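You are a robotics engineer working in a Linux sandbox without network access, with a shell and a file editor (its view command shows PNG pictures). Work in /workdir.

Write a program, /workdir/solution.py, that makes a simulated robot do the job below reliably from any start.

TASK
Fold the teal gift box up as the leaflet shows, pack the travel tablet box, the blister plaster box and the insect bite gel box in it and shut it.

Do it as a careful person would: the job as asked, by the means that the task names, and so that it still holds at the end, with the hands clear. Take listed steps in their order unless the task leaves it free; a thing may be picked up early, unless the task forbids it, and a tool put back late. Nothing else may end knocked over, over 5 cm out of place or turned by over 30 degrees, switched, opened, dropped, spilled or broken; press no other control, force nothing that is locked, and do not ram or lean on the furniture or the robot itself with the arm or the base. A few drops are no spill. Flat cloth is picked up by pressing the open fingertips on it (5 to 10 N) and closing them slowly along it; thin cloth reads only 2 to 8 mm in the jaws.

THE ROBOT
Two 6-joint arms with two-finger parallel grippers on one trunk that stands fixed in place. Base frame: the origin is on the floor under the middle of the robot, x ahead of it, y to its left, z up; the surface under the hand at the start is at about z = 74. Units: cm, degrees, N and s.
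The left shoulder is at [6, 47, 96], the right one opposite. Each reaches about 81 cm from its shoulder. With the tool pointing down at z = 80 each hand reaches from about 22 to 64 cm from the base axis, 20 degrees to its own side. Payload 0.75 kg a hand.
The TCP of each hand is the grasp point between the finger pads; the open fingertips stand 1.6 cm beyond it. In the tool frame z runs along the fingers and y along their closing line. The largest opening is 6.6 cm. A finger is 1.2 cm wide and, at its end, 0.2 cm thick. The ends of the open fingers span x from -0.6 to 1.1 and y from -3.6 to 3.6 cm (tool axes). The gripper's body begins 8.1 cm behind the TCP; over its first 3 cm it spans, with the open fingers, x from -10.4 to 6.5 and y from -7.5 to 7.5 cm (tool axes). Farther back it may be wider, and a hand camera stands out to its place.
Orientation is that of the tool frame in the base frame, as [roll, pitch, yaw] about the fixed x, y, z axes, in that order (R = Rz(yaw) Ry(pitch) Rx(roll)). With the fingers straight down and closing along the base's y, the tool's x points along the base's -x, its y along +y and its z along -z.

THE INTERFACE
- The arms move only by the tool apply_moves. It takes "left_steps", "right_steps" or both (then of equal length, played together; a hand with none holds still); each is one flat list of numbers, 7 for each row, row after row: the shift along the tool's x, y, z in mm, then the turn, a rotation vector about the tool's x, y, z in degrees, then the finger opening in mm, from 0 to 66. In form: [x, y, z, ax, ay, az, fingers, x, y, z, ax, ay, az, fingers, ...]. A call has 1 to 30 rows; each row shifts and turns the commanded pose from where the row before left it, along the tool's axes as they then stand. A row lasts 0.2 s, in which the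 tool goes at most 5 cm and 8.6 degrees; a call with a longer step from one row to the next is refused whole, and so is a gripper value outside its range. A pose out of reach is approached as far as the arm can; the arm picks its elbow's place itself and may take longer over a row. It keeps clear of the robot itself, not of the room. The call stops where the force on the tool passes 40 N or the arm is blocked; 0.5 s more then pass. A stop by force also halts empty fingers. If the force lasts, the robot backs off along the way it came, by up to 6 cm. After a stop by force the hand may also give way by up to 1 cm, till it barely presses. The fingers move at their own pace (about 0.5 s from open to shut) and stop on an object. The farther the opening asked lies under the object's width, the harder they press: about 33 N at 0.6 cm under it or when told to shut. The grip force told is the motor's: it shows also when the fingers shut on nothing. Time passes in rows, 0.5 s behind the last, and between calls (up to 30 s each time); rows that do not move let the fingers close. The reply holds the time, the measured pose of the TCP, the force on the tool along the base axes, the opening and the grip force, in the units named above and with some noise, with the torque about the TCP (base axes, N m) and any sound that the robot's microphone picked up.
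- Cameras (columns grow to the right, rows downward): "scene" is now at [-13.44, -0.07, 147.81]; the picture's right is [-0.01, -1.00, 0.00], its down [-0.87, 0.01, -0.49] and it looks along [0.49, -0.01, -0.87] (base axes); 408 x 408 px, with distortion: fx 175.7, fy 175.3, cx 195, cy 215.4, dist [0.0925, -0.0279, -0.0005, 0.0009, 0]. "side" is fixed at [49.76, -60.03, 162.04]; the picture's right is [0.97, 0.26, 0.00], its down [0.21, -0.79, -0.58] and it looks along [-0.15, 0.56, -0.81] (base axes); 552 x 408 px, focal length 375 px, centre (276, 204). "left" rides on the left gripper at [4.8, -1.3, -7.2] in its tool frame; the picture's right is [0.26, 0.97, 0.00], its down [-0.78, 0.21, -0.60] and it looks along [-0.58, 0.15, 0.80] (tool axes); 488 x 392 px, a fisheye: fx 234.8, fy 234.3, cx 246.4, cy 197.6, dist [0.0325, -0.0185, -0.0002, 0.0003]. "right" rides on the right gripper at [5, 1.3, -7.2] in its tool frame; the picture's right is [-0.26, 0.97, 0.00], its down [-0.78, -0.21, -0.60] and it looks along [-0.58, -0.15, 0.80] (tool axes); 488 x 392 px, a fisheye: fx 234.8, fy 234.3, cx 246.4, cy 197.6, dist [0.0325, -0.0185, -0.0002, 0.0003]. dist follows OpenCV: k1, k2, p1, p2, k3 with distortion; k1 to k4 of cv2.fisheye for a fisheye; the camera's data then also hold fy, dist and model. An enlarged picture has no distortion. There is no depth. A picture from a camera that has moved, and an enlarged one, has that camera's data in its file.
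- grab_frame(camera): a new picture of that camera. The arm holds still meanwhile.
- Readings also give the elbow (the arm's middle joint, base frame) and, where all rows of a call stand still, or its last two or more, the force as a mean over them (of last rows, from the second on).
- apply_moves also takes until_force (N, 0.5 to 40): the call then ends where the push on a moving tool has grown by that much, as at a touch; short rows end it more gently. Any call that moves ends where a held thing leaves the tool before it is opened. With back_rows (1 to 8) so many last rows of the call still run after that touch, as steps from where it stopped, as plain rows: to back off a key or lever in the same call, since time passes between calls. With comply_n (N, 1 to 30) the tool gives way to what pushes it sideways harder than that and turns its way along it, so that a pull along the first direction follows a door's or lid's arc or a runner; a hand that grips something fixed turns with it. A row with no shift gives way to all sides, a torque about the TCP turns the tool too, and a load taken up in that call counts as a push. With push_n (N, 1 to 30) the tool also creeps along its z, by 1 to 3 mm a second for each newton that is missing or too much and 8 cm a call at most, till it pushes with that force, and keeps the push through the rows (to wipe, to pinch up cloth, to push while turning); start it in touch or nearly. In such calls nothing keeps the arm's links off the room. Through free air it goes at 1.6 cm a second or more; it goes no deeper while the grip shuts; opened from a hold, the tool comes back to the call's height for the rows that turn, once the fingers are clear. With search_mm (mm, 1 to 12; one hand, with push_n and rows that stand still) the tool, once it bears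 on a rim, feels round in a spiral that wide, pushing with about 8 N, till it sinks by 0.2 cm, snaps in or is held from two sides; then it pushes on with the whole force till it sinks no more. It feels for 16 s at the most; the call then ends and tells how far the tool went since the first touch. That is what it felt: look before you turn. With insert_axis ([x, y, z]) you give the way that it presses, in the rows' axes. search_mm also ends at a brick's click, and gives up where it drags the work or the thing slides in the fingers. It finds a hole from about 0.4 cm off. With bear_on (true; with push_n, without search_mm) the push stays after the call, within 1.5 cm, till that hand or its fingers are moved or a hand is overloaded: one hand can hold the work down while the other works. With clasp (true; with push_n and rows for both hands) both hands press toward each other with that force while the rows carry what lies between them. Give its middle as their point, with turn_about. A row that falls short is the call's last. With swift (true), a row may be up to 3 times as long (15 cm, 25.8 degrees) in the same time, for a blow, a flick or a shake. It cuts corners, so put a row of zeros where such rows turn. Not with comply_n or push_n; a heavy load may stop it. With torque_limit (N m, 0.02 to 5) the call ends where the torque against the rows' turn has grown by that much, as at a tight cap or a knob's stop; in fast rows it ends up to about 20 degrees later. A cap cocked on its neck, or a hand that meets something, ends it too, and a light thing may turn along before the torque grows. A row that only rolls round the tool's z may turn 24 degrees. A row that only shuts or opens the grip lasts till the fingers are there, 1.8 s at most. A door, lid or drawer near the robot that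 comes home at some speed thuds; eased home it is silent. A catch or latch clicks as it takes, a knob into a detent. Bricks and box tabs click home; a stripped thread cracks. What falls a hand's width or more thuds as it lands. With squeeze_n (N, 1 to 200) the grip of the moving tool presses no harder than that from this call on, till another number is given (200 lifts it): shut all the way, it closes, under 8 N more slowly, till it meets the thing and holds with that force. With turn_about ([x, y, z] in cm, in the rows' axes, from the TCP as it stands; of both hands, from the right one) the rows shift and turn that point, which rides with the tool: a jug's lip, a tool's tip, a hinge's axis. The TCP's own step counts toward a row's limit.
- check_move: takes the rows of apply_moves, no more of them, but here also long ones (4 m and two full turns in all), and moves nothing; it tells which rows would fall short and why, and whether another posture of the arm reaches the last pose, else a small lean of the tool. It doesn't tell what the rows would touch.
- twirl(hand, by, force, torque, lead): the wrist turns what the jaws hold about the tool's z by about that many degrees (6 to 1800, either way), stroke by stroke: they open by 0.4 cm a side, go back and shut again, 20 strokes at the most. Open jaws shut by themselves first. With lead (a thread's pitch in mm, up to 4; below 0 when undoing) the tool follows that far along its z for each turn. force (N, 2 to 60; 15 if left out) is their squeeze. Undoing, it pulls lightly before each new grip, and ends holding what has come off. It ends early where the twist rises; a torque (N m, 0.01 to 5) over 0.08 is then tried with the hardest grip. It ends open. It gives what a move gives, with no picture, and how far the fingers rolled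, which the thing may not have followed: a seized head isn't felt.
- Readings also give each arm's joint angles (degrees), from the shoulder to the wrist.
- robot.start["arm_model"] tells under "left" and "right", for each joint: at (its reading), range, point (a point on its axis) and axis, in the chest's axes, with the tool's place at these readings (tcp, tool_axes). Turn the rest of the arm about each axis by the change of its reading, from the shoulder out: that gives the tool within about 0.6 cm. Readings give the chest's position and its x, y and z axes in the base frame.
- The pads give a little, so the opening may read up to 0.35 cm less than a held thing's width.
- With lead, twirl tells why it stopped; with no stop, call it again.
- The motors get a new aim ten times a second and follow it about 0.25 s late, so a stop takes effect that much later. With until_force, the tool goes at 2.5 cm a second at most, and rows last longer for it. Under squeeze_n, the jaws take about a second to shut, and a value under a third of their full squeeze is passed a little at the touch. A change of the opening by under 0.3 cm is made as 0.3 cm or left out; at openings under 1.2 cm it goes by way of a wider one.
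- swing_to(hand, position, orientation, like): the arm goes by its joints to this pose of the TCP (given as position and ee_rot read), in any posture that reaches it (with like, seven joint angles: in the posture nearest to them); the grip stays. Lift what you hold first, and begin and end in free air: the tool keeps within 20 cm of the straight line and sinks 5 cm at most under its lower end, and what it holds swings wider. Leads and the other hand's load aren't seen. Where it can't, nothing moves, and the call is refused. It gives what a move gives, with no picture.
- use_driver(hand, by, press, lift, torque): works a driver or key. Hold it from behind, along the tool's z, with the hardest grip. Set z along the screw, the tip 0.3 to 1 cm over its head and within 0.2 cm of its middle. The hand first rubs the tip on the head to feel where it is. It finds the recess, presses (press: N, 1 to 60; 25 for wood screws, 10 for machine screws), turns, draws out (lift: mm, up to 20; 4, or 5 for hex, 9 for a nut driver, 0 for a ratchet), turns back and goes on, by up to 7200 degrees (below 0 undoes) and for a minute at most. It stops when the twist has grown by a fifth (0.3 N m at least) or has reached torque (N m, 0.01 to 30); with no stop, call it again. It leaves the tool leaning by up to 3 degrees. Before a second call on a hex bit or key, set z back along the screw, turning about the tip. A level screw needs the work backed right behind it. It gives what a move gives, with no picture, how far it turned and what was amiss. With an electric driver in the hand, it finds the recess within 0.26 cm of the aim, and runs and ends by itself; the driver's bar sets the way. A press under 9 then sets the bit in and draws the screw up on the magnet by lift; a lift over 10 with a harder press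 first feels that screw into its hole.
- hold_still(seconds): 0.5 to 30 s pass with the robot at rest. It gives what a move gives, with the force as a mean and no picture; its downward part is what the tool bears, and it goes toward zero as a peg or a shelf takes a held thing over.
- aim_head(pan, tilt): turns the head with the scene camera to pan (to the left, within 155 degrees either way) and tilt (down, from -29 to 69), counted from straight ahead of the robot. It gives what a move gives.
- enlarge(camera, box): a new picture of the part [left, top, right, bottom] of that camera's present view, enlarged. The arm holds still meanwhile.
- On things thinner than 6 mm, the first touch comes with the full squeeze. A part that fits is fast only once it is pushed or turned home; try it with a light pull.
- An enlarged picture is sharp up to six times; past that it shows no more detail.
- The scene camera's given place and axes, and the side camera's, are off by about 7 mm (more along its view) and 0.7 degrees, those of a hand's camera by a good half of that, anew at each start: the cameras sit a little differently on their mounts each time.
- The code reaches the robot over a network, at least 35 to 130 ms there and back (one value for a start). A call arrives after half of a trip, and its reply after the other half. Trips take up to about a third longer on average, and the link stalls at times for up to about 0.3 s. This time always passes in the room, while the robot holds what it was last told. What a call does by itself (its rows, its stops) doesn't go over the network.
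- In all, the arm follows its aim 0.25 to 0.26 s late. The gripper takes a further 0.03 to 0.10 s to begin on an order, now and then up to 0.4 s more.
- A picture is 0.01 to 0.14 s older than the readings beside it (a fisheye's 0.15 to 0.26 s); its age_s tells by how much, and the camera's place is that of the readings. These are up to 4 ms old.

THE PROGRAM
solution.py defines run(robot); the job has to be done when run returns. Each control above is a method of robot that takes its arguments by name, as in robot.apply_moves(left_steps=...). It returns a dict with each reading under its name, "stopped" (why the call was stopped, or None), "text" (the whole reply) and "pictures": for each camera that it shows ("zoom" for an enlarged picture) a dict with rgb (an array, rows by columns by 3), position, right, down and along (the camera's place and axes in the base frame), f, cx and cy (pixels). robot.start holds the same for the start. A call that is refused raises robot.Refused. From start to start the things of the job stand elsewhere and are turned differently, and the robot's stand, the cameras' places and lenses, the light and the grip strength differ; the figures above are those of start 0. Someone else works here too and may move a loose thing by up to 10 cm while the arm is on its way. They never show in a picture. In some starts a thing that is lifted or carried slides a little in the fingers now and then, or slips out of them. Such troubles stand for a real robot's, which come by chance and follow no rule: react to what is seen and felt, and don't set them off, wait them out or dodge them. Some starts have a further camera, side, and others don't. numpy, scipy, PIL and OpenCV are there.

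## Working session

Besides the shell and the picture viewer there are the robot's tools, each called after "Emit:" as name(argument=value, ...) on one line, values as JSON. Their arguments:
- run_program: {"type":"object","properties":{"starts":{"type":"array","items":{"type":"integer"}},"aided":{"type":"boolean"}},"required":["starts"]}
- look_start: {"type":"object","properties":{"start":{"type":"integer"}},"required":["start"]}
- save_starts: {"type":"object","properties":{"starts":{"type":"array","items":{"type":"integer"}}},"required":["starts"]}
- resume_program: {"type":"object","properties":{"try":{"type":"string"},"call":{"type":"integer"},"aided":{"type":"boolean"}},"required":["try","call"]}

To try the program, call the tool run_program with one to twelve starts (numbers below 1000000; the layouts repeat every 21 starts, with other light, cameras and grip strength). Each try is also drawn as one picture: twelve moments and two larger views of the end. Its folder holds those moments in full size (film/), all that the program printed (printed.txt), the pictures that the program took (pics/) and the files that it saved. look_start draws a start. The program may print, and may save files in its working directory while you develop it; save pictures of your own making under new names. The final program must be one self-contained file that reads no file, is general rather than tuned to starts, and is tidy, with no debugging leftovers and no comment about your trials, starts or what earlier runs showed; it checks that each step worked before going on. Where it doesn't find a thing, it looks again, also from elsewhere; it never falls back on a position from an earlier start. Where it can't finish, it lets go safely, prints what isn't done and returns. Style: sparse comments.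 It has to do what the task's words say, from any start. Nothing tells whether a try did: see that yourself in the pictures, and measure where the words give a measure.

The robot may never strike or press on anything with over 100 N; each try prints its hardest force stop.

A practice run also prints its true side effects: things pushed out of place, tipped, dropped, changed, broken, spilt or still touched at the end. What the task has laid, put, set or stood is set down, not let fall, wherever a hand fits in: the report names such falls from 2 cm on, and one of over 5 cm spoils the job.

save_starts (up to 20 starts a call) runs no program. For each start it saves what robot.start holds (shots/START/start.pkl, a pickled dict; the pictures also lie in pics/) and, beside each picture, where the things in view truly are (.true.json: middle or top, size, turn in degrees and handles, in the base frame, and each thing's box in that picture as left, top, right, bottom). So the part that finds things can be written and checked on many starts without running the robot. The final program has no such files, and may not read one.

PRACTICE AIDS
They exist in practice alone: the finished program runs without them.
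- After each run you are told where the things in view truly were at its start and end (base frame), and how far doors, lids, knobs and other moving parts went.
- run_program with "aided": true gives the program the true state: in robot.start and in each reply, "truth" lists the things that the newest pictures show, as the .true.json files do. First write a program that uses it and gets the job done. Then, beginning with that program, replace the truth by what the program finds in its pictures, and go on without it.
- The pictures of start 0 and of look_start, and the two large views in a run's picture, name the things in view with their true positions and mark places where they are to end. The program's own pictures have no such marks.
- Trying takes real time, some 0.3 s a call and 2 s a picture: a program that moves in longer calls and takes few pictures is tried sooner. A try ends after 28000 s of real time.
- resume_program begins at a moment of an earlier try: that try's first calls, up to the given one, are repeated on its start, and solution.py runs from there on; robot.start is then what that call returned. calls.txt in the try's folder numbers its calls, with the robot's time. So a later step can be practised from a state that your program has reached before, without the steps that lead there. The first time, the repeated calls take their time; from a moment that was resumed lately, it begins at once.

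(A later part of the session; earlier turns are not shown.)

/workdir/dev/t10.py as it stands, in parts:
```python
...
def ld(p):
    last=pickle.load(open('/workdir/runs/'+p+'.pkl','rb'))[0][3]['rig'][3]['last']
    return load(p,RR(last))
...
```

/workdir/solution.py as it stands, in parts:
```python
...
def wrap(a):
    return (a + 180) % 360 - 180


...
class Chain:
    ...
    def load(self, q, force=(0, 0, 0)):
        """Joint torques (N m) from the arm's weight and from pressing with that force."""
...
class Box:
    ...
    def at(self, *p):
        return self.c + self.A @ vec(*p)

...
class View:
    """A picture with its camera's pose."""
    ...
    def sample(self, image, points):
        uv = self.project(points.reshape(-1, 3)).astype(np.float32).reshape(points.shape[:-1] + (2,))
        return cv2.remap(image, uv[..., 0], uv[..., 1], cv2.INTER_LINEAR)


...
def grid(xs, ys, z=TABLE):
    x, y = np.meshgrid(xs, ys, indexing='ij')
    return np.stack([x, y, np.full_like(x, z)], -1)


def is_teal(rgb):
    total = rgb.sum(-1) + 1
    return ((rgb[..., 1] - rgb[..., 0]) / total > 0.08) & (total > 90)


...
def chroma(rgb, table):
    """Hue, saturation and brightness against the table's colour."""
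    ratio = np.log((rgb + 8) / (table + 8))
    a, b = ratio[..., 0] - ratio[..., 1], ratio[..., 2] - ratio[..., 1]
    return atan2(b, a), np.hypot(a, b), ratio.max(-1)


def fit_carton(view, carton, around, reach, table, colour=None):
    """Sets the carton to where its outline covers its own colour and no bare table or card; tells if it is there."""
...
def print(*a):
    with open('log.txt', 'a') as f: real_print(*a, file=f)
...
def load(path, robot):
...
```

```bash
cd /workdir && cat dev/c_fit.py dev/c_eyes.py dev/c_find.py
```

```text
# ---------------------------------------------------------------- fitting the box to a picture

class Mesh:
    """The blank's faces and short pieces of its cut edges."""

    def __init__(self):
        corners, owner, self.faces, cuts, normals, self.cut_owner = [], [], [], [], [], []
        for i, (_, _, outline, uncut) in enumerate(PANELS.values()):
            line = np.array([(u, v, 0) for u, v in outline], float)
            for z in (-CARD / 2, CARD / 2):
                self.faces.append(slice(len(corners), len(corners) + len(line)))
                corners += list(line + Z * z)
                owner += [i] * len(line)
            for k, (a, b) in enumerate(zip(line, line[1:])):
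                out = unit(np.cross(b - a, Z))
                stops = np.linspace(a, b, int(np.linalg.norm(b - a) / 1.6) + 2)
                for p, q in zip(stops, stops[1:]) if k not in uncut else ():
                    cuts.append([p - Z * CARD / 2, q - Z * CARD / 2, q + Z * CARD / 2, p + Z * CARD / 2])
                    normals.append(out * np.sign(out @ (a - line.mean(0))))
                    self.cut_owner.append(i)
        self.first_cut, self.normals = len(corners), np.array(normals)
        self.points = np.vstack([corners, np.reshape(cuts, (-1, 3))])
        self.owner = np.r_[owner, np.repeat(self.cut_owner, 4)]
        self.bounds = np.array([(np.min(p[2], 0), np.max(p[2], 0)) for p in PANELS.values()])

    def place(self, box):
        R, p = (np.array(a) for a in zip(*box.frames().values()))
        return np.einsum('nij,nj->ni', R[self.owner], self.points) + p[self.owner], R, p

    def visible(self, box, eye):
        """Which pieces of cut edge face the eye with no panel in between."""
        points, R, p = self.place(box)
        middles = points[self.first_cut:].reshape(-1, 4, 3).mean(1)
        facing = (np.einsum('nij,nj->ni', R[self.cut_owner], self.normals) * (eye - middles)).sum(1) > 0
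        start = np.einsum('pji,pnj->pni', R, middles - p[:, None])
        way = np.einsum('pji,nj->pni', R, unit(eye - middles))
        gap = -start[..., 2] / (way[..., 2] + 1e-9)
        hit = (start + gap[..., None] * way)[..., :2]
        inside = ((hit > self.bounds[:, None, 0]) & (hit < self.bounds[:, None, 1])).all(-1)
        return facing & ~(inside & (gap > 0.05)).any(0)


MESH = Mesh()
FAR = 'side', -1
SCANS = ([[{('side', s): a} for a in range(0, 115, 7)] for s in (-1, 1)]
         + [[{'front': a, 'top': b * share, 'inner': b * (1 - share)} for a in range(0, 91, 15)
             for b in range(0, 181, 20) for share in (0.1, 0.45)]]
         + [[{'back': a} for a in range(0, 61, 5)]]
         + [[{'back': a, 'lid': b} for a in range(0, 91, 10) for b in range(0, 91, 10)]]
         + [[{('ear', s, e): a} for a in range(-60, 61, 10)] for s in (-1, 1) for e in (-1, 1)]
         + [[{'flap': a} for a in range(-10, 121, 10)]])


def tealness(rgb):
    return (rgb[..., 1] - rgb[..., 0]) / (rgb.sum(-1) + 30)


class Silhouette:
    """Compares the teal in a picture with a drawing of the box; what the dark arms cover is left out."""

    def __init__(self, view, table):
        self.view = view
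        teal = np.clip((tealness(view.rgb) - tealness(table.colour)) / 0.12, 0, 1)
        dark = ((view.rgb.max(2) < 0.47 * table.colour.max()) & (teal < 0.5)).astype(np.uint8)
        dark = cv2.dilate(cv2.morphologyEx(dark, cv2.MORPH_OPEN, np.ones((4, 4))), np.ones((5, 5)))
        self.clear = 1 - dark.astype(np.float32)
        self.teal = teal.astype(np.float32)
        self.bare = chroma(view.rgb, table.colour)[1] < 0.08

    def draw(self, box, visible=None):
        if visible is None:
            visible = MESH.visible(box, self.view.p)
        uv = np.int32((self.view.project(MESH.place(box)[0]).clip(-2000, 2000) * 2 + 0.5) * 16)
        height, width = self.teal.shape
        image = np.zeros((2 * height, 2 * width), np.uint8)
        for face in MESH.faces:
            cv2.fillPoly(image, [uv[face]], 255, shift=4)
        cv2.fillPoly(image, uv[MESH.first_cut:].reshape(-1, 4, 2)[visible], 40, shift=4)
        return cv2.resize(image, (width, height), interpolation=cv2.INTER_AREA).astype(np.float32) / 255

    def miss(self, box, blur, visible=None):
        error = (self.draw(box, visible) - self.teal) * self.clear
        shrink = max(1, int(blur))
        error = cv2.resize(error, None, fx=1 / shrink, fy=1 / shrink, interpolation=cv2.INTER_AREA)
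        return cv2.GaussianBlur(error, (0, 0), blur / shrink).ravel() * shrink

    def cost(self, box, prior, blur=1.0):
        return float(np.sum(self.miss(box, blur) ** 2) + np.sum(self.strain(box, prior) ** 2))

    def strain(self, box, prior):
        return np.array([0.5 * np.sqrt(abs(box.angles[h] - prior.angles[h]) + 1) for h in HINGES])

    def refine(self, box, prior, free, blurs):
        """Gauss-Newton over the pose and the free creases."""
        def made(x):
            return Box(x[:2], x[2], box.angles | dict(zip(free, x[3:])))

        x, x0 = (vec(*b.c[:2], b.yaw, *[b.angles[h] for h in free]) for b in (box, prior))
        for blur in blurs:
            steps = vec(0.1, 0.1, 0.3, *[1.5] * len(free)) * max(1, blur / 1.5)
            visible = MESH.visible(made(x), self.view.p)
            miss = self.miss(made(x), blur, visible)
            J = np.array([(self.miss(made(x + s), blur, visible) - miss) / s.sum() for s in np.diag(steps)])
            weight = np.r_[0, 0, 0, 0.125 / (np.abs(x - x0)[3:] + 1)]
            H, g = J @ J.T + np.diag(weight), J @ miss + weight * (x - x0)
            move = -np.linalg.solve(H + np.diag(0.02 * np.diag(H) + 0.02 / steps ** 2), g)
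            x = min((x + k * move for k in (0, 0.5, 1, 2, 4)), key=lambda y: self.cost(made(y), prior, blur))
        return made(x)

    def fit(self, prior, free):
        """Scans the free creases from the base outward and refines everything together, by turns."""
        box = prior
        for blurs in ((8, 5, 3, 3), (3, 2, 2, 1, 1)):
            for scan in SCANS:
                if set(scan[0]) <= set(free):
                    box = min([box] + [box.bent(angles) for angles in scan
                                       if FAR not in angles or (angles[FAR] > 42) == (prior.angles[FAR] > 42)],
                              key=lambda b: self.cost(b, prior, 2))
            box = self.refine(box, prior, free, blurs)
        return box

    def fault(self, box):
        """How much teal the drawing misses and how much bare table it covers, as a share of the teal that it covers."""
        drawn = self.draw(box) > 0.5
        near = cv2.dilate(drawn.astype(np.uint8), np.ones((25, 25))) > 0
        wrong = ((self.teal > 0.9) & near & ~drawn) | (self.bare & drawn)
        wrong = cv2.morphologyEx((wrong * self.clear).astype(np.uint8), cv2.MORPH_OPEN, np.ones((3, 3)))
        return (wrong.sum() + 1) / ((self.teal * self.clear)[drawn].sum() + 1)

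    def search(self, box, yaws):
        """Where on the table a box of that shape covers the teal best."""
        xs, ys, near = np.arange(-15, 110, 0.5), np.arange(-95, 95, 0.5), np.arange(-38, 38, 0.5)
        points = grid(xs, ys)
        evidence = self.view.sample((2 * self.teal - 1) * self.clear, points) * (points[..., 0] < 80)
        found = []
        for yaw in yaws:
            shape = self.view.sample(self.draw(box.placed(box.c, yaw)), grid(box.c[0] + near, box.c[1] + near))
            _, score, _, (j, i) = cv2.minMaxLoc(cv2.matchTemplate(evidence, shape, cv2.TM_CCORR))
            found.append((score, xs[i] + 38, ys[j] + 38, yaw))
        _, x, y, yaw = max(found)
        return box.placed((x, y), yaw)


def chroma(rgb, table):
    """Hue, saturation and brightness against the table's colour."""
    ratio = np.log((rgb + 8) / (table + 8))
    a, b = ratio[..., 0] - ratio[..., 1], ratio[..., 2] - ratio[..., 1]
    return atan2(b, a), np.hypot(a, b), ratio.max(-1)


def fit_carton(view, carton, around, reach, table, colour=None):
    """Sets the carton to where its outline covers its own colour and no bare table or card; tells if it is there."""
    step, top = 0.1 if reach < 30 else 0.3, TABLE + carton.size[2]
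    points = grid(*(c + np.arange(-reach, reach, step) for c in around[:2]), top)
    rgb = view.sample(view.rgb, points)
    lit = (rgb.max(-1) > 0.5 * np.percentile(rgb.max(-1), 90)) & ~is_teal(rgb)
    if not lit.any():
        return False
    hue, saturation, light = chroma(rgb, np.median(rgb[lit], 0) if colour is None else colour)
    own = (np.abs(wrap(hue - carton.hue)) < 24) & (saturation > 0.11) & (saturation < 1.5) & (light > -0.55)
    own &= table.bears(np.moveaxis(points, -1, 0), 0.5) & (points[..., 0] < 78) & ~is_teal(rgb)
    size, area = int(0.9 / step), carton.size[0] * carton.size[1] / step ** 2
    strength = cv2.blur(saturation * own * (light > -0.15), (3 * size, 3 * size))
    own &= saturation > 0.55 * strength.max()
    other = ~own & (light > -0.55) & ((saturation < 0.1) | (hue < 0) | ((hue > 155) & (saturation > 0.5)))
    labels = cv2.connectedComponents(cv2.morphologyEx(own.astype(np.uint8), cv2.MORPH_CLOSE, np.ones((size, size))))[1]
    blob = (labels == labels.flat[(strength * own).argmax()]) & (labels > 0)
    face = cv2.morphologyEx((blob & own & (light > -0.2)).astype(np.uint8), cv2.MORPH_OPEN, np.ones((size // 3,) * 2))
    if strength.max() < 0.1 or not 0.25 * area < blob.sum() < 3 * area or not face.any():
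        return False
    evidence = (own & blob).astype(np.float32) - other
    (y, x), sides, turn = cv2.minAreaRect(cv2.findNonZero(face))

    def place(p):
        carton.c, carton.axis = vec(p[0], p[1], TABLE), rot(Z * p[2]) @ X

    def cost(p):
        place(p)
        corners = carton.corners()[:, :2]
        feet = view.p[:2] + (corners - view.p[:2]) * (view.p[2] - top) / (view.p[2] - TABLE)
        outline = np.int32((np.vstack([corners, feet]) - points[0, 0, :2])[:, ::-1] / step * 16)
        mask = cv2.fillConvexPoly(np.zeros(own.shape, np.uint8), cv2.convexHull(outline), 1, shift=4)
        return -evidence[mask > 0].sum()

    start = vec(*(points[0, 0, :2] + step * vec(x, y)), 90 * (sides[0] > sides[1]) - turn)
    place(minimize(cost, start, method='Nelder-Mead', options=dict(
        initial_simplex=start + np.vstack([0 * Z, np.diag([0.7, 0.7, 8])]), xatol=0.03, fatol=1, maxfev=150)).x)
    return True
# ---------------------------------------------------------------- looking

SURVEY = [(0, 10, 16, 0, 15, 0), (-6, 8, 10, 15, 0, -60), (2, 6, 9, 0, 35, -100), (2, 2, 10, 20, 40, -40),
          (-4, 0, 9, 10, 25, 50), (0, 8, 12, -5, 10, 90)]


def within_reach(arm, pose, margin):
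    for _ in range(40):
        if arm.reaches(pose, margin):
            break
        pose = pose.moved(0.5 * unit((arm.shoulder - pose.tip) * [1, 1, 0]))
    return pose


class Eyes:
    """Finds the things and keeps track of them."""

    def scene(self, points=None, margin=0):
        """A picture from the head, enlarged round those points, with the camera's mounting error taken out."""
        if points is None:
            view = self.whole = View(self.rig.look('scene'))
        else:
            uv = self.whole.project(np.vstack([points + margin * d for d in (X, -X, Y, -Y)]))
            size = min(self.whole.rgb.shape[:2])
            half = np.clip(np.ptp(uv, axis=0).max() / 2, size / 12, size / 2)
            middle = np.clip((uv.min(0) + uv.max(0)) / 2, half, np.array(self.whole.rgb.shape[1::-1]) - half)
            view = View(self.rig.enlarge('scene', np.r_[middle - half, middle + half]))
        view.p, view.R = view.p + self.head_shift, self.head_turn @ view.R
        return view

    def wrist(self, arm):
        view = View(self.rig.look(arm.name))
        (cp, cR), (p, R) = camera_in_tool(view, arm.reading), arm.true.pose(arm.q)
        view.p, view.R = p + R @ (cp + arm.mount[:3]), R @ rot(arm.mount[3:]) @ cR
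        return view

    def box_view(self):
        return self.scene(np.vstack([MESH.place(self.box)[0], self.box.at(0, -12, 0), self.box.at(0, 27, 9)]), 4)

    def look_over(self):
        """To the head the far side has the same outline upright as flat, so a hand first looks from above."""
        self.hover(self.back, self.side_crease(-1, 3, 15).pose((0, 12), 0, 6.6, 0), 12)
        view = self.wrist(self.back)
        points = grid(np.linspace(-11, -12.2, 6), np.linspace(-1.5, 4, 20), CARD)
        rgb = view.sample(view.rgb, points @ self.box.A.T + self.box.c)
        teal = is_teal(rgb)
        self.box = self.box.bent({FAR: 10 if teal.sum() > 0.5 * (teal | (rgb.max(-1) > 70)).sum() else 85})
        self.park(self.back)
        self.look()

    def look(self):
        """Finds the box anew, with the angles of the creases that are free to move."""
        for attempt in range(5):
            picture = Silhouette(self.box_view(), self.table)
            box = picture.fit(self.box, self.free)
            if picture.fault(box) > 0.005:
                other = picture.fit(picture.search(self.box, self.box.yaw + np.arange(-15, 16, 5)), self.free)
                box = min(box, other, key=lambda b: picture.cost(b, self.box))
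            self.seen(picture, box)
            if picture.fault(box) < 0.04 * (attempt + 1):
                moved, self.box = np.linalg.norm(box.c - self.box.c), box
                if moved < 4:
                    return
                continue
            if attempt:
                self.holder = None
                self.park(*self.rig.arms.values(), shift=vec(-3, 0, 3) * (attempt - 1))
            self.box = Silhouette(self.scene(), self.table).search(self.box, self.box.yaw + np.arange(-180, 180, 5))
        raise Failed('finding the gift box')

    def confirm(self, limit=0.35):
        old = self.box
        self.look()
        if np.linalg.norm(old.c - self.box.c) > limit or abs(wrap(old.yaw - self.box.yaw)) > 4 * limit:
            raise Stopped('the box has moved')

    def overviews(self):
        """Pictures of the table from one place after another."""
        yield self.scene(), self.table.colour
        if 'side' in self.rig.cameras:
            yield View(self.rig.look('side')), None
        for arm in self.rig.arms.values():
            for x, y in ((38, 38), (48, 28), (40, 10)):
                pose = Pose(vec(x, y * np.sign(arm.shoulder[1]), TABLE + 24), arm.park.R, 6.6)
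                self.rig.travel((arm, within_reach(arm, pose, 3)))
                yield self.wrist(arm), None
            self.park(arm)

    def find(self, carton):
        def close_up():
            return fit_carton(self.scene(carton.corners(), 9), carton, carton.c, 16, self.table, self.table.colour)

        if carton.c is not None and close_up():
            return
        for view, colour in self.overviews():
            if fit_carton(view, carton, vec(50, 0), 80, self.table, colour):
                self.park(*self.rig.arms.values())
                close_up()
                return
        raise Failed('finding the ' + carton.name)

    def confirm_carton(self, arm, carton):
        old = carton.c
        if not fit_carton(self.wrist(arm), carton, old, 12, self.table) or np.linalg.norm(old - carton.c) > 2:
            raise Stopped('the %s has moved' % carton.name)

    def survey(self, arm):
        """Pictures of the blank from that hand, each with the camera pose that it shows."""
        side, shots, tips, mount = np.sign(arm.shoulder[1]), [], [], None
        for dx, dy, height, tilt_x, tilt_y, turn in SURVEY:
            down = vec(np.tan(np.radians(tilt_x)), -side * np.tan(np.radians(tilt_y)), -1)
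            pose = Pose(self.box.at(0, 4, height) + [dx, side * (dy + 3), 0], tool_frame(down, rot(Z * turn * side) @ -X), 6.6)
            self.rig.travel((arm, within_reach(arm, pose, 3)))
            view = View(self.rig.look(arm.name))
            camera = camera_in_tool(view, arm.reading)
            tips += [(*ray, camera) for ray in fingertip_rays(view, arm.reading, arm.width)]
            found = fit_flat(view, self.box, 45, (1.5, 3))
            if found:
                shots.append((arm.q, camera, *found))
        self.park(arm)
        return shots, tips

    def setup(self):
        """Finds the table and the blank, and measures the errors of the arms and the head against the blank."""
        rig = self.rig
        self.table = Table(View(rig.last['pictures']['scene']))
        for arm, end in zip(rig.arms.values(), self.table.ends[::-1]):
            y = np.sign(arm.shoulder[1]) * np.clip(abs(end) - 8, 33, 43)
            arm.park = Pose(vec(36, y, TABLE + 22), tool_frame(-Z, -X), 6.6)
            rig.swing(arm, arm.park)
        self.table = Table(self.scene())
        self.box = Silhouette(self.whole, self.table).search(Box((45, 0), 0), range(0, 360, 5))
        self.look()
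        shots, tips = {}, {}
        for arm in rig.arms.values():
            def survey():
                shots[arm], tips[arm] = [], []
                found = self.survey(arm)
                self.confirm()
                shots[arm], tips[arm] = found

            self.until(lambda: len(shots.get(arm, ())) >= 4, survey, 'measuring the %s arm' % arm.name, look=lambda: None)
        view = self.box_view()
        seen = Silhouette(view, self.table).fit(self.box, [])
        shift, turn = calibrate(shots, tips, seen.c)
        self.box = seen.placed(seen.c + shift, seen.yaw + turn)
        found = fit_flat(view, self.box, 30, (0.7, 0.6))
        if not found:
            raise Failed('measuring the head camera')
        self.head_shift, self.head_turn = found[0] - view.p, found[1] @ view.R.T
        self.table = Table(self.scene())
        self.front, self.back = list(rig.arms.values())[::self.box.flip]
        self.calibrated(shift, turn, shots, tips)
        self.look()
# ---------------------------------------------------------------- finding things on the table

def grid(xs, ys, z=TABLE):
    x, y = np.meshgrid(xs, ys, indexing='ij')
    return np.stack([x, y, np.full_like(x, z)], -1)


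def is_teal(rgb):
    total = rgb.sum(-1) + 1
    return ((rgb[..., 1] - rgb[..., 0]) / total > 0.08) & (total > 90)


def largest(mask):
    count, labels, stats, _ = cv2.connectedComponentsWithStats(mask.astype(np.uint8))
    return labels == 1 + stats[1:, 4].argmax() if count > 1 else mask


class Table:
    """The table's colour, its near edge and the bare part of its top."""
    STEP = 0.5

    def __init__(self, view):
        self.xs, self.ys = np.arange(15, 85, self.STEP), np.arange(-80, 80, self.STEP)
        points = grid(self.xs, self.ys)
        top = view.sample(view.rgb, points)
        middle = (np.abs(points[..., 0] - 48) < 11) & (np.abs(points[..., 1]) < 45)
        self.colour = np.median(top[middle & ~is_teal(top) & (top.sum(-1) > 0.6 * np.percentile(top[middle].sum(-1), 80))], 0)
        ratio = np.log((top + 3) / (self.colour + 3))
        shade = ratio.mean(-1)
        bare = (np.abs(ratio - shade[..., None]).max(-1) < 0.07) & (shade > -0.22)
        covered = cv2.dilate(is_teal(top).astype(np.uint8), np.ones((3, 3))) & (np.abs(points[..., 1]) < 45)
        self.top = largest(cv2.morphologyEx(bare | covered, cv2.MORPH_OPEN, np.ones((5, 5))))
        columns = self.top[:, np.abs(self.ys) < 40]
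        self.edge = float(np.median(self.xs[columns.argmax(0)][columns.any(0)]))
        rows = self.top[(self.xs > self.edge + 3) & (self.xs < self.edge + 15)]
        self.ends = np.median(self.ys[rows.argmax(1)]), np.median(self.ys[::-1][rows[:, ::-1].argmax(1)])

    def bears(self, point, margin):
        return (point[0] > self.edge + margin) & (point[1] > self.ends[0] + margin) & (point[1] < self.ends[1] - margin)
```

```bash
cd /workdir && cat dev/c_see.py dev/x_dbg.py dev/x_eyes.py dev/ed.py dev/build.py dev/lk.py dev/t12.py dev/t10.py lg.sh
```

```text
# ---------------------------------------------------------------- cameras

class View:
    """A picture with its camera's pose."""

    def __init__(self, picture):
        self.pic = picture
        self.rgb = picture['rgb'].astype(np.float32)
        u, _, v = np.linalg.svd(np.column_stack([picture['right'], picture['down'], picture['along']]))
        self.p, self.R = np.array(picture['position'], float), u @ v

    def project(self, points, p=None, R=None):
        pic = self.pic
        x, y, z = ((points - (self.p if p is None else p)) @ (self.R if R is None else R)).T
        k = pic.get('dist')
        if pic.get('model') == 'fisheye':
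            r = np.hypot(x, y) + 1e-9
            t = np.minimum(np.arctan2(r, z), 1.45)
            s = t * (1 + t * t * (k[0] + t * t * (k[1] + t * t * (k[2] + t * t * k[3])))) / r
            u, v = x * s, y * s
        else:
            u, v = x / np.maximum(z, 0.1), y / np.maximum(z, 0.1)
            if k is not None:
                r2 = np.minimum(u * u + v * v, 3.0)
                s = 1 + r2 * (k[0] + r2 * (k[1] + r2 * k[4]))
                u, v = (u * s + 2 * k[2] * u * v + k[3] * (r2 + 2 * u * u),
                        v * s + k[2] * (r2 + 2 * v * v) + 2 * k[3] * u * v)
        return np.stack([pic['cx'] - 0.5 + pic['f'] * u, pic['cy'] - 0.5 + pic.get('fy', pic['f']) * v], -1)

    def sample(self, image, points):
        uv = self.project(points.reshape(-1, 3)).astype(np.float32).reshape(points.shape[:-1] + (2,))
        return cv2.remap(image, uv[..., 0], uv[..., 1], cv2.INTER_LINEAR)


RIM = [[(0, -17.65), (4.55, -17.65)], [(4.7, -17.92), (6.5, -17.92)], [(6.65, -17.63), (8.15, -17.63), (8.35, -13.15)],
       [(8.9, -13.15), (12.2, -13.15), (13.22, -11.2), (13.22, -7.3)], [(13.45, -7.3), (13.45, 7.3)],
       [(13.3, 7.3), (13.3, 10.8), (12.25, 12.7), (8.9, 12.7)],
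       [(11.0, 15.1), (12.3, 17.4), (12.3, 24.4), (8.4, 25.9)], [(7.8, 26.9), (6.6, 30.7), (0, 30.7)]]


def flat_rim():
    points, normals = [], []
    for line in RIM:
        for a, b in zip(np.array(line, float), np.array(line[1:], float)):
            length, d = np.linalg.norm(b - a), unit(b - a)
            for t in np.linspace(0.3, length - 0.3, int(length / 0.5)):
                for s in (1, -1):
                    points.append([s * (a[0] + d[0] * t), a[1] + d[1] * t, 0.15])
                    normals.append([s * d[1], -d[0], 0])
    return np.array(points), np.array(normals)


def fit_flat(view, box, reach, spread):
    """The camera pose that lays the blank's rim on its teal edges, and that pose's information matrix."""
    points, normals = flat_rim()
    points, normals, rgb = points @ box.A.T + box.c, normals @ box.A.T, view.rgb
    total = rgb.sum(2) + 1
    teal = cv2.GaussianBlur((rgb[..., 1] - rgb[..., 0]) / 255, (0, 0), 0.7)
    inner = (((rgb[..., 1] - rgb[..., 0]) / total > 0.08) & (total > 100)).astype(np.float32)
    outer = ((rgb[..., 0] >= rgb[..., 1] * 0.93) & (total > 270)).astype(np.float32)
    p, R = view.p.copy(), view.R.copy()
    prior = np.diag(np.repeat(spread, 3) ** -2.0)
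    for span in [s for s in (45, 30, 30, 20, 12, 8, 5, 3, 3) if s <= reach]:
        uv = view.project(points, p, R)
        along = unit(view.project(points + 0.05 * np.cross(Z, normals), p, R) - uv + 1e-9)
        n = view.project(points + 0.05 * normals, p, R) - uv
        n = unit(n - along * (n * along).sum(1)[:, None] + 1e-9)
        s = np.arange(-span - 3, span + 3.01, 0.5)
        line = uv[:, None] + n[:, None] * s[None, :, None]
        T, I, O = (map_coordinates(a, [line[..., 1], line[..., 0]], order=1) for a in (teal, inner, outer))
        drop = T[:, 5:-7] - T[:, 7:-5]
        score = drop * (I[:, :-12] > 0.9) * (O[:, 12:] > 0.9)
        i, k = np.arange(len(uv)), np.clip(score.argmax(1), 1, score.shape[1] - 2)
        a, b, c = drop[i, k - 1], drop[i, k], drop[i, k + 1]
        ok = (score[i, k] > 0.015) & (b >= a) & (b >= c) & (unit(points - p) @ R[:, 2] > 0.2)
        if ok.sum() < 40:
            return None
        seen = (uv + n * (s[6:-6][k] + 0.25 * (a - c) / np.minimum(a - 2 * b + c, -1e-6))[:, None])[ok]
        sigma = max(span / 5, 0.5)
        for _ in range(3):
            def miss(x):
                return ((view.project(points[ok], p + x[:3], rot(x[3:]) @ R) - seen) * n[ok]).sum(1)
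            r = miss(np.zeros(6))
            J = np.array([(miss(0.01 * e) - r) / 0.01 for e in np.eye(6)]).T
            w = 1 / (sigma ** 2 + r ** 2)
            info = J.T @ (J * w[:, None])
            x = -np.linalg.solve(info + prior, J.T @ (w * r) + prior @ np.r_[p - view.p, rotvec(R @ view.R.T)])
            p, R = p + x[:3], rot(x[3:]) @ R
    if np.median(np.abs(r)) > 0.7:
        return None
    return p, R, info


def camera_in_tool(view, reading):
    return reading[1].T @ (view.p - reading[0]), reading[1].T @ view.R


def fingertip_rays(view, reading, width):
    """Camera-frame rays to the outer corner of each fingertip, with that corner's place in the tool frame."""
    p, R = reading
    found = []
    for side in (-1, 1):
        corner = vec(1.03, side * (width / 2 + 0.12), 1.6)
        x, y = np.meshgrid(np.arange(-1.5, 2.8, 0.02), corner[1] + np.arange(-1.5, 1.5, 0.02))
        grey = view.sample(view.rgb.max(2), np.stack([x, y, np.full_like(x, 1.6)], -1) @ R.T + p)
        dark, bright = np.percentile(grey, 8), np.percentile(grey[:, -40:], 5)
        if bright < 1.8 * dark:
            continue
        _, labels, stats, _ = cv2.connectedComponentsWithStats((grey < (dark + bright) / 2).astype(np.uint8))
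        finger = labels == 1 + stats[1:, 4].argmax()
        end = finger & (x > x[finger].max() - 0.05)
        seen = vec(x[finger].max(), y[end].mean(), 1.6)
        if np.linalg.norm(seen - corner) < 1.3:
            found.append((unit(view.R.T @ (R @ seen + p - view.p)), corner))
    return found


ARM_SPREAD = vec(1, 1, 1, 3, 2, 3, 0.4, 0.4, 0.4, 0.3, 0.3, 0.15, 0.15, 0.1, 0.4, 0.4, 0.4, 0.4, 0.4, 0.4)


def calibrate(shots, tips, centre):
    """Fits both arms' errors to camera poses found from the blank; returns the shift and turn that its place needs."""
    floor = np.diag(vec(0.08, 0.08, 0.08, 0.3, 0.3, 0.3) ** 2)
    weights = {arm: [np.linalg.cholesky(np.linalg.inv(4 * np.linalg.inv(info + 1e-3 * np.eye(6)) + floor)).T
                     for *_, info in found] for arm, found in shots.items()}
    spread = np.r_[ARM_SPREAD, ARM_SPREAD, 1.2, 1.2, 0.8]

    def residuals(errors):
        shift, turn, out = vec(*errors[40:42], 0), rot(Z * errors[42]), [errors / spread]
        for arm, x in zip(shots, (errors[:20], errors[20:40])):
            chain, mount = Chain(arm.shoulder, x[:14]), rot(x[17:])
            for weight, (q, (cp, cR), p, R, _) in zip(weights[arm], shots[arm]):
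                tp, tR = chain.pose(q)
                out.append(weight @ np.r_[tp + tR @ (cp + x[14:17]) - centre - shift - turn @ (p - centre),
                                          rotvec(tR @ mount @ cR @ (turn @ R).T)])
            out += [(unit(corner - cp - x[14:17]) - mount @ cR @ ray) / 0.004 for ray, corner, (cp, cR) in tips[arm]]
        return np.concatenate(out)

    errors = least_squares(residuals, np.zeros(43), loss='soft_l1', f_scale=2, x_scale=spread, max_nfev=25).x
    for arm, x in zip(shots, (errors[:20], errors[20:40])):
        arm.true, arm.mount = Chain(arm.shoulder, x[:14]), x[14:]
        arm.aim = arm.pose()
    return vec(*errors[40:42], 0), errors[42]
# ---- debugging helpers
import pickle, os, traceback
np.set_printoptions(precision=2, suppress=True, linewidth=200)
SHORT = {'back wall':'BW','lid':'LID','left back ear':'lbe','right back ear':'rbe','left front ear':'lfe','right front ear':'rfe','left lid wing':'lw','right lid wing':'rw','left side':'LS','right side':'RS','inner wall':'IW','wall top':'WT','front wall':'FW','lid flap':'FL'}
SNAPS = []
real_print = print
def print(*a):
    with open('log.txt', 'a') as f: real_print(*a, file=f)
def truth(rig):
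    return {t['name']: t for t in rig.last.get('truth') or []}
def true_box(rig):
    T = truth(rig); b = T['teal gift box']; c = np.array(b['centre']); c[2] = TABLE
    return c, b['yaw']
def fine_box(rig):
    c, yaw = fine_box0(rig); e = getattr(rig, 'err0', (0 * Z, 0)); return c - e[0], yaw - e[1]
def fine_box0(rig):
    T = truth(rig); c, yaw = true_box(rig)
    spots = {'right side': (8.65, 0), 'left side': (-8.65, 0), 'front wall': (0, -7.65), 'back wall': (0, 7.65)}
    A = angles(rig)
    if abs(A.get('FW', 9)) < 2: spots['wall top'] = (0, -12.45)
    if abs(A.get('BW', 9)) < 2: spots['lid'] = (0, 12.45)
    if abs(A.get('BW', 9)) < 2 and abs(A.get('LID', 9)) < 2: spots['lid flap'] = (0, 26.77)
    P = [((0, 0), c[:2])] + [(p, T['teal gift box ' + n]['pivot'][:2]) for n, p in spots.items() if 'teal gift box ' + n in T]
    a, b = (np.array([complex(*x[i]) for x in P]) for i in (0, 1))
    if len(P) < 3: return c, yaw
    r = ((b - b.mean()) * np.conj(a - a.mean())).sum(); r /= abs(r); m = b.mean() - r * a.mean()
    return vec(m.real, m.imag, TABLE), np.degrees(np.angle(r))
def angles(rig):
    return {SHORT[n[14:]]: t['now'] for n, t in truth(rig).items() if 'now' in t}
def say(rig, tag, *arms, only=None):
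    T = truth(rig); b = T.get('teal gift box')
    s = ' '.join(f'{k}={v:.0f}' for k, v in sorted(angles(rig).items()) if abs(v) > 0.7 and (only is None or k in only))
    e = ' '.join(f'{a.name[0]}err={a.pose().tip - a.aim.tip} F={a.force.round()} w={a.width}' for a in arms)
    snd = [l for l in rig.last['text'].split('\n') if 'sound' in l or 'click' in l or 'hear' in l]
    print(f"{tag:8s}", (*b['centre'], b['yaw'], b['tilt']) if b else '', s, e, *snd)
def snap(rig, tag, point, half=14, camera='side'):
    pics = rig.robot.start['pictures'] if not hasattr(rig, 'pics0') else rig.pics0
    v = View(pics[camera]); uv = v.project(np.array([point]))[0]
    r = half * v.pic['f'] / np.linalg.norm(point - v.p); h, w = v.rgb.shape[:2]
    box = [int(max(0, uv[0] - r * w / h)), int(max(0, uv[1] - r)), int(min(w, uv[0] + r * w / h)), int(min(h, uv[1] + r))]
    keep(tag, rig.take(rig.robot.enlarge(camera=camera, box=box))['pictures']['zoom']['rgb'])
def keep(tag, rgb):
    im = cv2.resize(np.ascontiguousarray(rgb[..., ::-1]).astype(np.uint8), (400, 320), interpolation=cv2.INTER_AREA)
    im = (255 * (im / 255.) ** 0.8).astype(np.uint8)
    cv2.putText(im, tag, (4, 16), 0, 0.55, (0, 0, 255), 2); SNAPS.append(im)
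    for s in range((len(SNAPS) - 1) // 12, (len(SNAPS) - 1) // 12 + 1):
        ims = SNAPS[s * 12:s * 12 + 12]; ims = ims + [im * 0] * (-len(ims) % 4)
        cv2.imwrite(f'sheet{s}.png', np.vstack([np.hstack(ims[i:i + 4]) for i in range(0, len(ims), 4)]))
class Counter:
    def __init__(s, robot): s.r = robot; s.n = 0; s.start = robot.start; s.Refused = robot.Refused
    def __getattr__(s, k):
        f = getattr(s.r, k)
        def g(**a):
            out = f(**a); s.n += 1; return out
        return g
def save(name, job):
    rb = job.rig.robot; job.rig.robot = None; job.rig.pics0 = getattr(job.rig, 'pics0', rb.start['pictures'])
    import copyreg
    def plain(o):
        if isinstance(o, dict): return {k: plain(v) for k, v in o.items()}
        if isinstance(o, list): return [plain(v) for v in o]
        if type(o).__name__ in ('Job', 'Rig', 'Arm', 'Chain', 'Pose', 'Box', 'Carton', 'View', 'Table'):
            if id(o) in seen: return ('__ref__', id(o))
            seen.add(id(o)); return ('__obj__', type(o).__name__, id(o), plain(o.__dict__))
        return o
    seen = set(); pickle.dump((plain(job), rb.n), open(name + '.pkl', 'wb')); job.rig.robot = rb
    print('CHECKPOINT', name, 'call', rb.n)
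def load(path, robot):
    objs = {}
    def build(o):
        if isinstance(o, dict): return {k: build(v) for k, v in o.items()}
        if isinstance(o, list): return [build(v) for v in o]
        if isinstance(o, tuple) and len(o) and isinstance(o[0], str) and o[0] == '__ref__': return objs[o[1]]
        if isinstance(o, tuple) and len(o) and isinstance(o[0], str) and o[0] == '__obj__':
            x = objs[o[2]] = object.__new__(globals()[o[1]]); x.__dict__.update(build(o[3])); return x
        return o
    d, n = pickle.load(open('/workdir/runs/' + path + '.pkl', 'rb')); job = build(d)
    job.rig.robot = Counter(robot); job.rig.robot.n = n; job.rig.take(robot.start)
    return job
def tips(job, arm, crease):
    b = Box(*fine_box(job.rig)); p = arm.pose(); A = b.A @ job.box.A.T; o = A @ crease.out; y = p.R[:, 1] * np.sign(p.R[:, 1] @ o) * (p.width / 2 + 0.07)
    low = p.R[:, 0] * 0.49 * -np.sign(p.R[2, 0]); r = []
    for s in (-1, 1):
        q = p.tip + low + s * y - (b.c + A @ (crease.origin - job.box.c)); r.append(f'({q @ o:.2f},{q[2]:.2f})')
    return ''.join(r) + f' w={p.width} g={job.rig.last[arm.name + "_gripper_force"]:.0f}'
def brief(job, tag, arm=None, crease=None):
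    rig = job.rig; now = angles(rig); old = getattr(job, 'old', {}); job.old = {**old, **now}
    s = ' '.join(f'{k}={v:.0f}' for k, v in sorted(now.items()) if abs(v - old.get(k, 0)) > 0.6)
    if 'teal gift box' in truth(rig):
        c, yaw = fine_box(rig); d = job.box.A.T @ (c - job.box.c); t = truth(rig)['teal gift box']['tilt']
        s += f' box[{d[0]:.1f} {d[1]:.1f} {wrap(yaw - job.box.yaw):.1f}]' + (f' tilt {t}' if t else '')
        s = re.sub(r' box\[-?0.[012] -?0.[012] -?0.\d\]', '', s)
        if crease: s += ' ' + tips(job, arm, crease)
    if arm: s += f' F={arm.force.round().astype(int)}' + ('' if crease else f' e={job.box.A.T @ (arm.pose().tip - arm.aim.tip)}')
    snd = [l for l in rig.last['text'].split('\n') if 'sound' in l or 'click' in l or 'hear' in l]
    print(f'{tag:8s}', s, *snd)
NAME={'front':'FW','top':'WT','inner':'IW','back':'BW','lid':'LID','flap':'FL','tilt':'T'}
def nm(h): return NAME.get(h) or h[0][0]+''.join('-+'[x>0] for x in h[1:])
class Debug:
    def note(s, tag, *a): brief(s, tag, *a)
    def cartons_seen(s, carton):
        o = []
        for c in s.cartons:
            t = truth(s.rig).get(c.name)
            if t and np.linalg.norm(t['centre'] - s.box.c) < 12:
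                d = s.box.A.T @ (t['centre'] - s.box.c); o.append(f"({d[0]:.1f} {d[1]:.1f} {d[2]:.1f} {(t['yaw'] - s.box.yaw) % 180 - 90:.0f})")
        print('cartons', *o, 'seen', (s.box.A.T @ (carton.c - s.box.c))[:2].round(1))
    def mark(s, name): save(name, s)
    def seen(s, picture, box):
        rig = s.rig; s.shots = getattr(s, 'shots', 0) + 1; T = truth(rig); tr = true_angles(rig, box.flip)
        pickle.dump(dict(pic=picture.view.pic, p=picture.view.p, R=picture.view.R, colour=s.table.colour, free=s.free, prior=(s.box.c, s.box.yaw, s.box.angles), got=(box.c, box.yaw, box.angles), true=tr, truth=T), open(f'look{s.shots:02d}.pkl', 'wb'))
        o = ' '.join(f'{nm(h)}={box.angles[h]:.0f}' + (f'/{tr[h]:.0f}' if h in tr and abs(tr[h] - box.angles[h]) > 2 else '') for h in HINGES
                     if abs(box.angles[h] - s.box.angles[h]) > 3 or abs(tr.get(h, box.angles[h]) - box.angles[h]) > 4)
        if 'teal gift box' in T:
            c, yaw = fine_box(rig); d = box.A.T @ (c - box.c)
            if np.abs(d).max() > 0.25 or abs(wrap(yaw - box.yaw)) > 0.8: o += f' ERR[{d[0]:.1f} {d[1]:.1f} {wrap(yaw - box.yaw):.1f}]'
        d = box.A.T @ (box.c - s.box.c)
        if np.abs(d).max() > 0.3 or abs(wrap(box.yaw - s.box.yaw)) > 1: o += f' mv[{d[0]:.1f} {d[1]:.1f} {wrap(box.yaw - s.box.yaw):.1f}]'
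        f = picture.fault(box); print(f'look{s.shots}', o, f'fault {f:.3f}' if f > 0.003 else '')
    def calibrated(s, shift, turn, shots, tips):
        if 'teal gift box' in truth(s.rig):
            c, yaw = fine_box0(s.rig); s.rig.err0 = c - s.box.c, wrap(yaw - s.box.yaw); print('err0', *s.rig.err0)
        print('cal', shift, round(turn, 2), [len(x) for x in shots.values()], [len(x) for x in tips.values()], s.head_shift, rotvec(s.head_turn), 'edge', s.table.edge, s.table.ends)
def true_angles(rig, flip):
    A = angles(rig); out = {}
    for k, n in (('FW', 'front'), ('WT', 'top'), ('IW', 'inner'), ('BW', 'back'), ('LID', 'lid'), ('FL', 'flap')):
        if k in A: out[n] = A[k]
    for l, side in (('l', -flip), ('r', flip)):
        for k, n in ((l.upper() + 'S', ('side', side)), (l + 'fe', ('ear', side, -1)), (l + 'be', ('ear', side, 1)), (l + 'w', ('wing', side))):
            if k in A: out[n] = A[k]
    return out
STEPS = ['setup', 'make_room', 'centre_blank', 'fold_sides', 'fold_ears', 'fold_front', 'fold_back', 'fold_lid', 'pack', 'shut']
def run_from(job, first, last='shut'):
    try:
        for name in STEPS[STEPS.index(first):STEPS.index(last) + 1]:
            print('==', name); getattr(job, name)(); job.mark(name)
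    except Exception:
        print(traceback.format_exc()); real_print(name, traceback.format_exc().split('\n')[-2])
    real_print({nm(k): round(v) for k, v in job.box.angles.items()}, 'calls', job.rig.robot.n)
def resume(run, name, robot):
    import glob
    def gap(f):
        a, b = pickle.load(open(f, 'rb'))[0][3]['rig'][3]['last'], robot.start
        if 'zoom' in b['pictures']:
            a, b = a['pictures'].get('zoom'), b['pictures']['zoom']
            return 999 if a is None or a['rgb'].shape != b['rgb'].shape else np.abs(a['rgb'] * 1.0 - b['rgb']).mean()
        return 999 if 't' not in a else np.abs(np.subtract(a['left_position'], b['left_position'])).sum() + abs(a['t'] - b['t'])
    f = min(glob.glob(f'/workdir/runs/{run}_start*/{name}.pkl'), key=gap); real_print('from', f[14:], round(gap(f), 2))
    return load(f[14:-4], robot)
def sub(p, a, b, n=1):
    p='/workdir/dev/'+p+'.py'; s=open(p).read()
    assert s.count(a)>=1, ('missing', a[:70])
    assert n==0 or s.count(a)==n, ('count', s.count(a), a[:70])
    open(p,'w').write(s.replace(a,b))
def between(p, a, b, new):
    p='/workdir/dev/'+p+'.py'; s=open(p).read()
    i=s.index(a); j=s.index(b,i) if b else len(s)
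    open(p,'w').write(s[:i]+new+s[j:])
def main(body):
    open('/workdir/dev/e2.py','w').write('def run(robot):\n'+''.join('    '+l+'\n' for l in body.strip().split('\n')))
import sys
parts=sys.argv[1:]
open('/workdir/solution.py','w').write('\n\n'.join(open(f'/workdir/dev/{p}.py').read() for p in parts))
import sys,pickle,cv2,numpy as np
ims=[]
for a in sys.argv[1:]:
    r,k=a.split(':')
    if k.isdigit(): rgb=pickle.load(open(f'/workdir/runs/{r}/look{int(k):02d}.pkl','rb'))['pic']['rgb']
    else: rgb=list(pickle.load(open(f'/workdir/runs/{r}/{k}.pkl','rb'))[0][3]['rig'][3]['last']['pictures'].values())[0]['rgb']
    im=cv2.resize(np.ascontiguousarray(rgb[...,::-1]),(408,408)); cv2.putText(im,a,(4,16),0,0.5,(0,0,255),2); ims.append(im)
n=min(len(ims),3); ims+=[ims[0]*0]*(-len(ims)%n)
cv2.imwrite('/workdir/v/a.png',np.vstack([np.hstack(ims[i:i+n]) for i in range(0,len(ims),n)]))
from t11 import *
import importlib.util, copy
sp=importlib.util.spec_from_file_location('old','/tmp/old_solution.py'); old=importlib.util.module_from_spec(sp); sp.loader.exec_module(old)
for d in sorted(glob.glob('/workdir/runs/07[123]_start*')):
    if not os.path.exists(d+'/pack.pkl'): continue
    job=ld(d[14:]+'/pack'); pc=job.rig.last['pictures']['zoom']; v=View(pc); v.p,v.R=v.p+job.head_shift,job.head_turn@v.R
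    T=truth(job.rig); o=[]
    for c in job.cartons:
        for f in (old.fit_carton,fit_carton):
            k=copy.copy(c); ok=f(v,k,c.c,16,job.table,job.table.colour); t=T.get(c.name)
            o.append('%s%s%3.0f'%('' if ok else 'NO',(k.c-t['centre'])[:2].round(1),wrap(2*(atan2(k.axis[1],k.axis[0])-t['yaw']))/2) if t else '-')
    print(d[14:],*o)
from fake import *
class RR:
    Refused=Exception
    def __init__(s,st): s.start=st
def ld(p):
    last=pickle.load(open('/workdir/runs/'+p+'.pkl','rb'))[0][3]['rig'][3]['last']
    return load(p,RR(last))
if __name__=='__main__':
  for r in ['071_start4','071_start0']+[f'072_start{s}' for s in (7,1,2,3,5,12,17)]:
    for ck in ('fold_sides','fold_ears','fold_back'):
        j=ld(r+'/'+ck); a=j.holder
        t=(a.command-a.q)/SAG+a.nominal.load(a.q)
        print(r,ck[5:],a.name[0],'c',j.box.c[:2].round(1),'F',a.force.round(),'e',(j.box.A.T@(a.pose().tip-a.aim.tip)).round(1),'q',a.q.round()[1:3],'eff',t.round(1))
#!/bin/sh
# lg.sh run from [to]
sed -n "/== $2/,/== ${3:-XXXX}/p" /workdir/runs/$1/log.txt | sed -e 's/ box\[-\?0.[01] -\?0.[01] -\?0.[0-3]\]//' -e 's/stopped in row/row/' -e 's/the force on the tool passed.*/40N/' | grep -v '^ *[~^]\|^CHECK\|^Trace\|^look[0-9]* *$\|^    ' | cut -c1-170
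```

```bash
cd /workdir && cat dev/fake.py dev/t11.py dev/t13.py; ls runs/074_start25; ./lg.sh 074_start25 pack | head -60; ls /tmp/old_solution.py; ls -d dev_bak*
```

```text
import sys,pickle
sys.path.insert(0,'/workdir')
from solution import *
class R: 
    start=pickle.load(open('/workdir/shots/0/start.pkl','rb')); Refused=Exception
def wrench(ch,q,t):
    p, _, axes, P = ch.links(q); J = np.hstack([np.cross(axes, p - P) / 100, axes]); return np.linalg.solve(J.T @ J + 1e-4 * np.eye(6), J.T @ t)
print=real_print
from t10 import *
import json, glob
def pic(f):
    j=json.load(open(f[:-4]+'.json')); j['rgb']=cv2.imread(f)[...,::-1].copy(); return j
def zoom(job,f):
    v=View(pic(f)); v.p,v.R=v.p+job.head_shift,job.head_turn@v.R; return v
if __name__=='__main__':
    job=ld('073_start28/pack'); v=zoom(job,'/workdir/runs/073_start28/pics/610_zoom.png'); c=job.cartons[2]
    pts=grid(*(x+np.arange(-16,16,0.1) for x in job.box.c[:2]),76)
    rgb=v.sample(v.rgb,pts); hue,sat,light=chroma(rgb,job.table.colour)
    own=(np.abs(wrap(hue-c.hue))<24)&(sat>0.11)&(sat<1.5)&(light>-0.55)
    print(job.table.colour, rgb[160,140],hue[160,140],sat[160,140],light[160,140])
    cv2.imwrite('/workdir/v/a.png',np.hstack([rgb[...,::-1],np.dstack([own*255,is_teal(rgb)*255,(light>-0.15)*255])]).astype(np.uint8))
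    print(fit_carton(v,c,job.box.at(0,.3,0),16,job.table,job.table.colour), job.box.A.T@(c.c-job.box.c))
from t10 import *
job=ld('073_start16/setup'); c=job.cartons[1]; arm=job.rig.arms['left']
for p in ((69.4,16.2),(66,18),(63,19),(73,16),(75,20),(20,47),(28,47)):
    c.c=vec(*p,74); c.axis=rot(Z*-66)@X
    top=c.c+Z*1.7; way=(arm.shoulder-top)*[1,1,0]; d=np.linalg.norm(way); way*=np.clip(d-52,-8,12)/d
    s=next(filter(None,(track(arm,[top+0.6*unit(way)+t*way for t in np.linspace(0,share,4)],m) for m in (6,2) for share in (1,.6,.3))),None)
    print(p,round(d,1),job.grasp(arm,c,(22,12,2,32)),s and (np.linalg.norm(s[0].tip-s[-1].tip).round(1),np.degrees(np.arccos(-s[0].R[2,2])).round(),arm.reaches(s[0].moved(6*Z),2)))
calls.txt
centre_blank.pkl
film.png
fold_back.pkl
fold_ears.pkl
fold_front.pkl
fold_lid.pkl
fold_sides.pkl
log.txt
look01.pkl
look02.pkl
look03.pkl
look04.pkl
look05.pkl
look06.pkl
look07.pkl
look08.pkl
look09.pkl
look10.pkl
look11.pkl
look12.pkl
look13.pkl
look14.pkl
look15.pkl
look16.pkl
look17.pkl
look18.pkl
look19.pkl
look20.pkl
look21.pkl
look22.pkl
look23.pkl
look24.pkl
look25.pkl
look26.pkl
look27.pkl
look28.pkl
look29.pkl
look30.pkl
look31.pkl
look32.pkl
look33.pkl
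look34.pkl
look35.pkl
look36.pkl
look37.pkl
look38.pkl
look39.pkl
look40.pkl
make_room.pkl
printed.txt
setup.pkl
solution.py
== pack
picked w=3.89 g=10.2 FL=52 LID=0 lw=95 rw=98 F=[-6  4  1] e=[-0.07 -0.16 -0.02]
put      BW=29 F=[-9 10  6] e=[-0.07 -0.06 -0.18]
cartons (3.4 0.4 1.2 -0) seen [3.7 0.5]
picked w=4.08 g=9.8  F=[-4  2 -7] e=[-0.33 -0.15  0.21]
put       F=[-16  13   4] e=[-0.12 -0.11  0.27]
cartons (3.4 0.4 1.2 -0) (-3.5 0.2 1.1 -0) seen [-3.3 -2.5]
STOP the blister plaster box has moved 
cartons (3.4 0.4 1.2 0) (-3.5 0.2 1.1 0) seen [-3.2 -3.4]
STOP the blister plaster box has moved 
cartons (3.4 0.4 1.2 -0) (-3.5 0.3 1.1 -0) seen [-3.4 -2.6]
STOP the blister plaster box has moved 
look36 FL=56/52 
cartons (3.4 0.4 1.2 -0) (-3.5 0.3 1.1 -0) seen [-3.2 -3.6]
STOP the blister plaster box has moved 
cartons (3.4 0.4 1.2 -0) (-3.5 0.2 1.1 -0) seen [-3.7 -3.7]
STOP the blister plaster box has moved 
cartons (3.4 0.4 1.2 -0) (-3.5 0.3 1.1 -0) seen [-3.2 -3.7]
STOP the blister plaster box has moved 
cartons (3.5 0.4 1.2 -0) (-3.5 0.3 1.1 -0) seen [-3.5 -3.6]
STOP the blister plaster box has moved 
cartons (3.4 0.4 1.2 -0) (-3.5 0.3 1.1 -0) seen [-3.5 -3.6]
  File "solution.py", line 1097, in run_from
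  File "solution.py", line 1973, in pack
  File "solution.py", line 1764, in until
<run_path>.Failed: packing the blister plaster box

/tmp/old_solution.py
dev_bak_047
dev_bak_057
dev_bak_066
dev_bak_070
dev_bak_072
dev_bak_073
```

```bash
cd /workdir && cp -r dev dev_bak_074 && cp solution.py /tmp/old_solution.py && cat > dev/t14.py <<'EOF'
from t11 import *
import copy
def lookview(r,k):
    d=pickle.load(open(f'/workdir/runs/{r}/look{k:02d}.pkl','rb')); v=View(d['pic']); v.p,v.R=d['p'],d['R']; return v,d
if __name__=='__main__':
    job=ld('074_start25/fold_lid'); v,d=lookview('074_start25',35); c=job.cartons[1]
    ctr=job.box.at(-3.3,.3,0)
    pts=grid(*(x+np.arange(-16,16,0.1) for x in ctr[:2]),75.7)
    rgb=v.sample(v.rgb,pts); hue,sat,light=chroma(rgb,job.table.colour)
    own=(np.abs(wrap(hue-c.hue))<24)&(sat>0.11)&(sat<1.5)&(light>-0.55)
    print(job.table.colour)
    for j in range(115,210,8): print(j,rgb[160,j],hue[160,j].round(),sat[160,j].round(2),light[160,j].round(2))
    cv2.imwrite('/workdir/v/a.png',cv2.resize(np.hstack([rgb[...,::-1],np.dstack([own*255,is_teal(rgb)*255,np.clip(sat*255,0,255)])]).astype(np.uint8),None,fx=1.6,fy=1.6))
    print(fit_carton(v,c,ctr,16,job.table,job.table.colour), job.box.A.T@(c.c-job.box.c))
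EOF
cd dev && python3 t14.py
```

```text
[253.36 225.74 189.49]
115 [228.31 202.45 145.89] -88.0 0.14 -0.1
123 [200.06 166.47  99.44] -78.0 0.32 -0.23
131 [219.9  175.97 125.22] -56.0 0.19 -0.14
139 [193.81 146.96  97.75] -54.0 0.26 -0.26
147 [241.92 194.76 144.61] -50.0 0.15 -0.04
155 [196.08 157.14 101.64] -67.0 0.26 -0.25
163 [255.   235.69 177.09] -108.0 0.11 0.04
171 [199.46 156.01 107.8 ] -56.0 0.22 -0.23
179 [150.03 103.55  54.13] -60.0 0.48 -0.5
187 [190.76 161.76 101.23] -80.0 0.28 -0.27
195 [254.42 226.83 147.56] -90.0 0.24 0.0
203 [114.61 130.24 135.61] 138.0 0.31 -0.32
False [-10.53 -29.05   0.  ]
```

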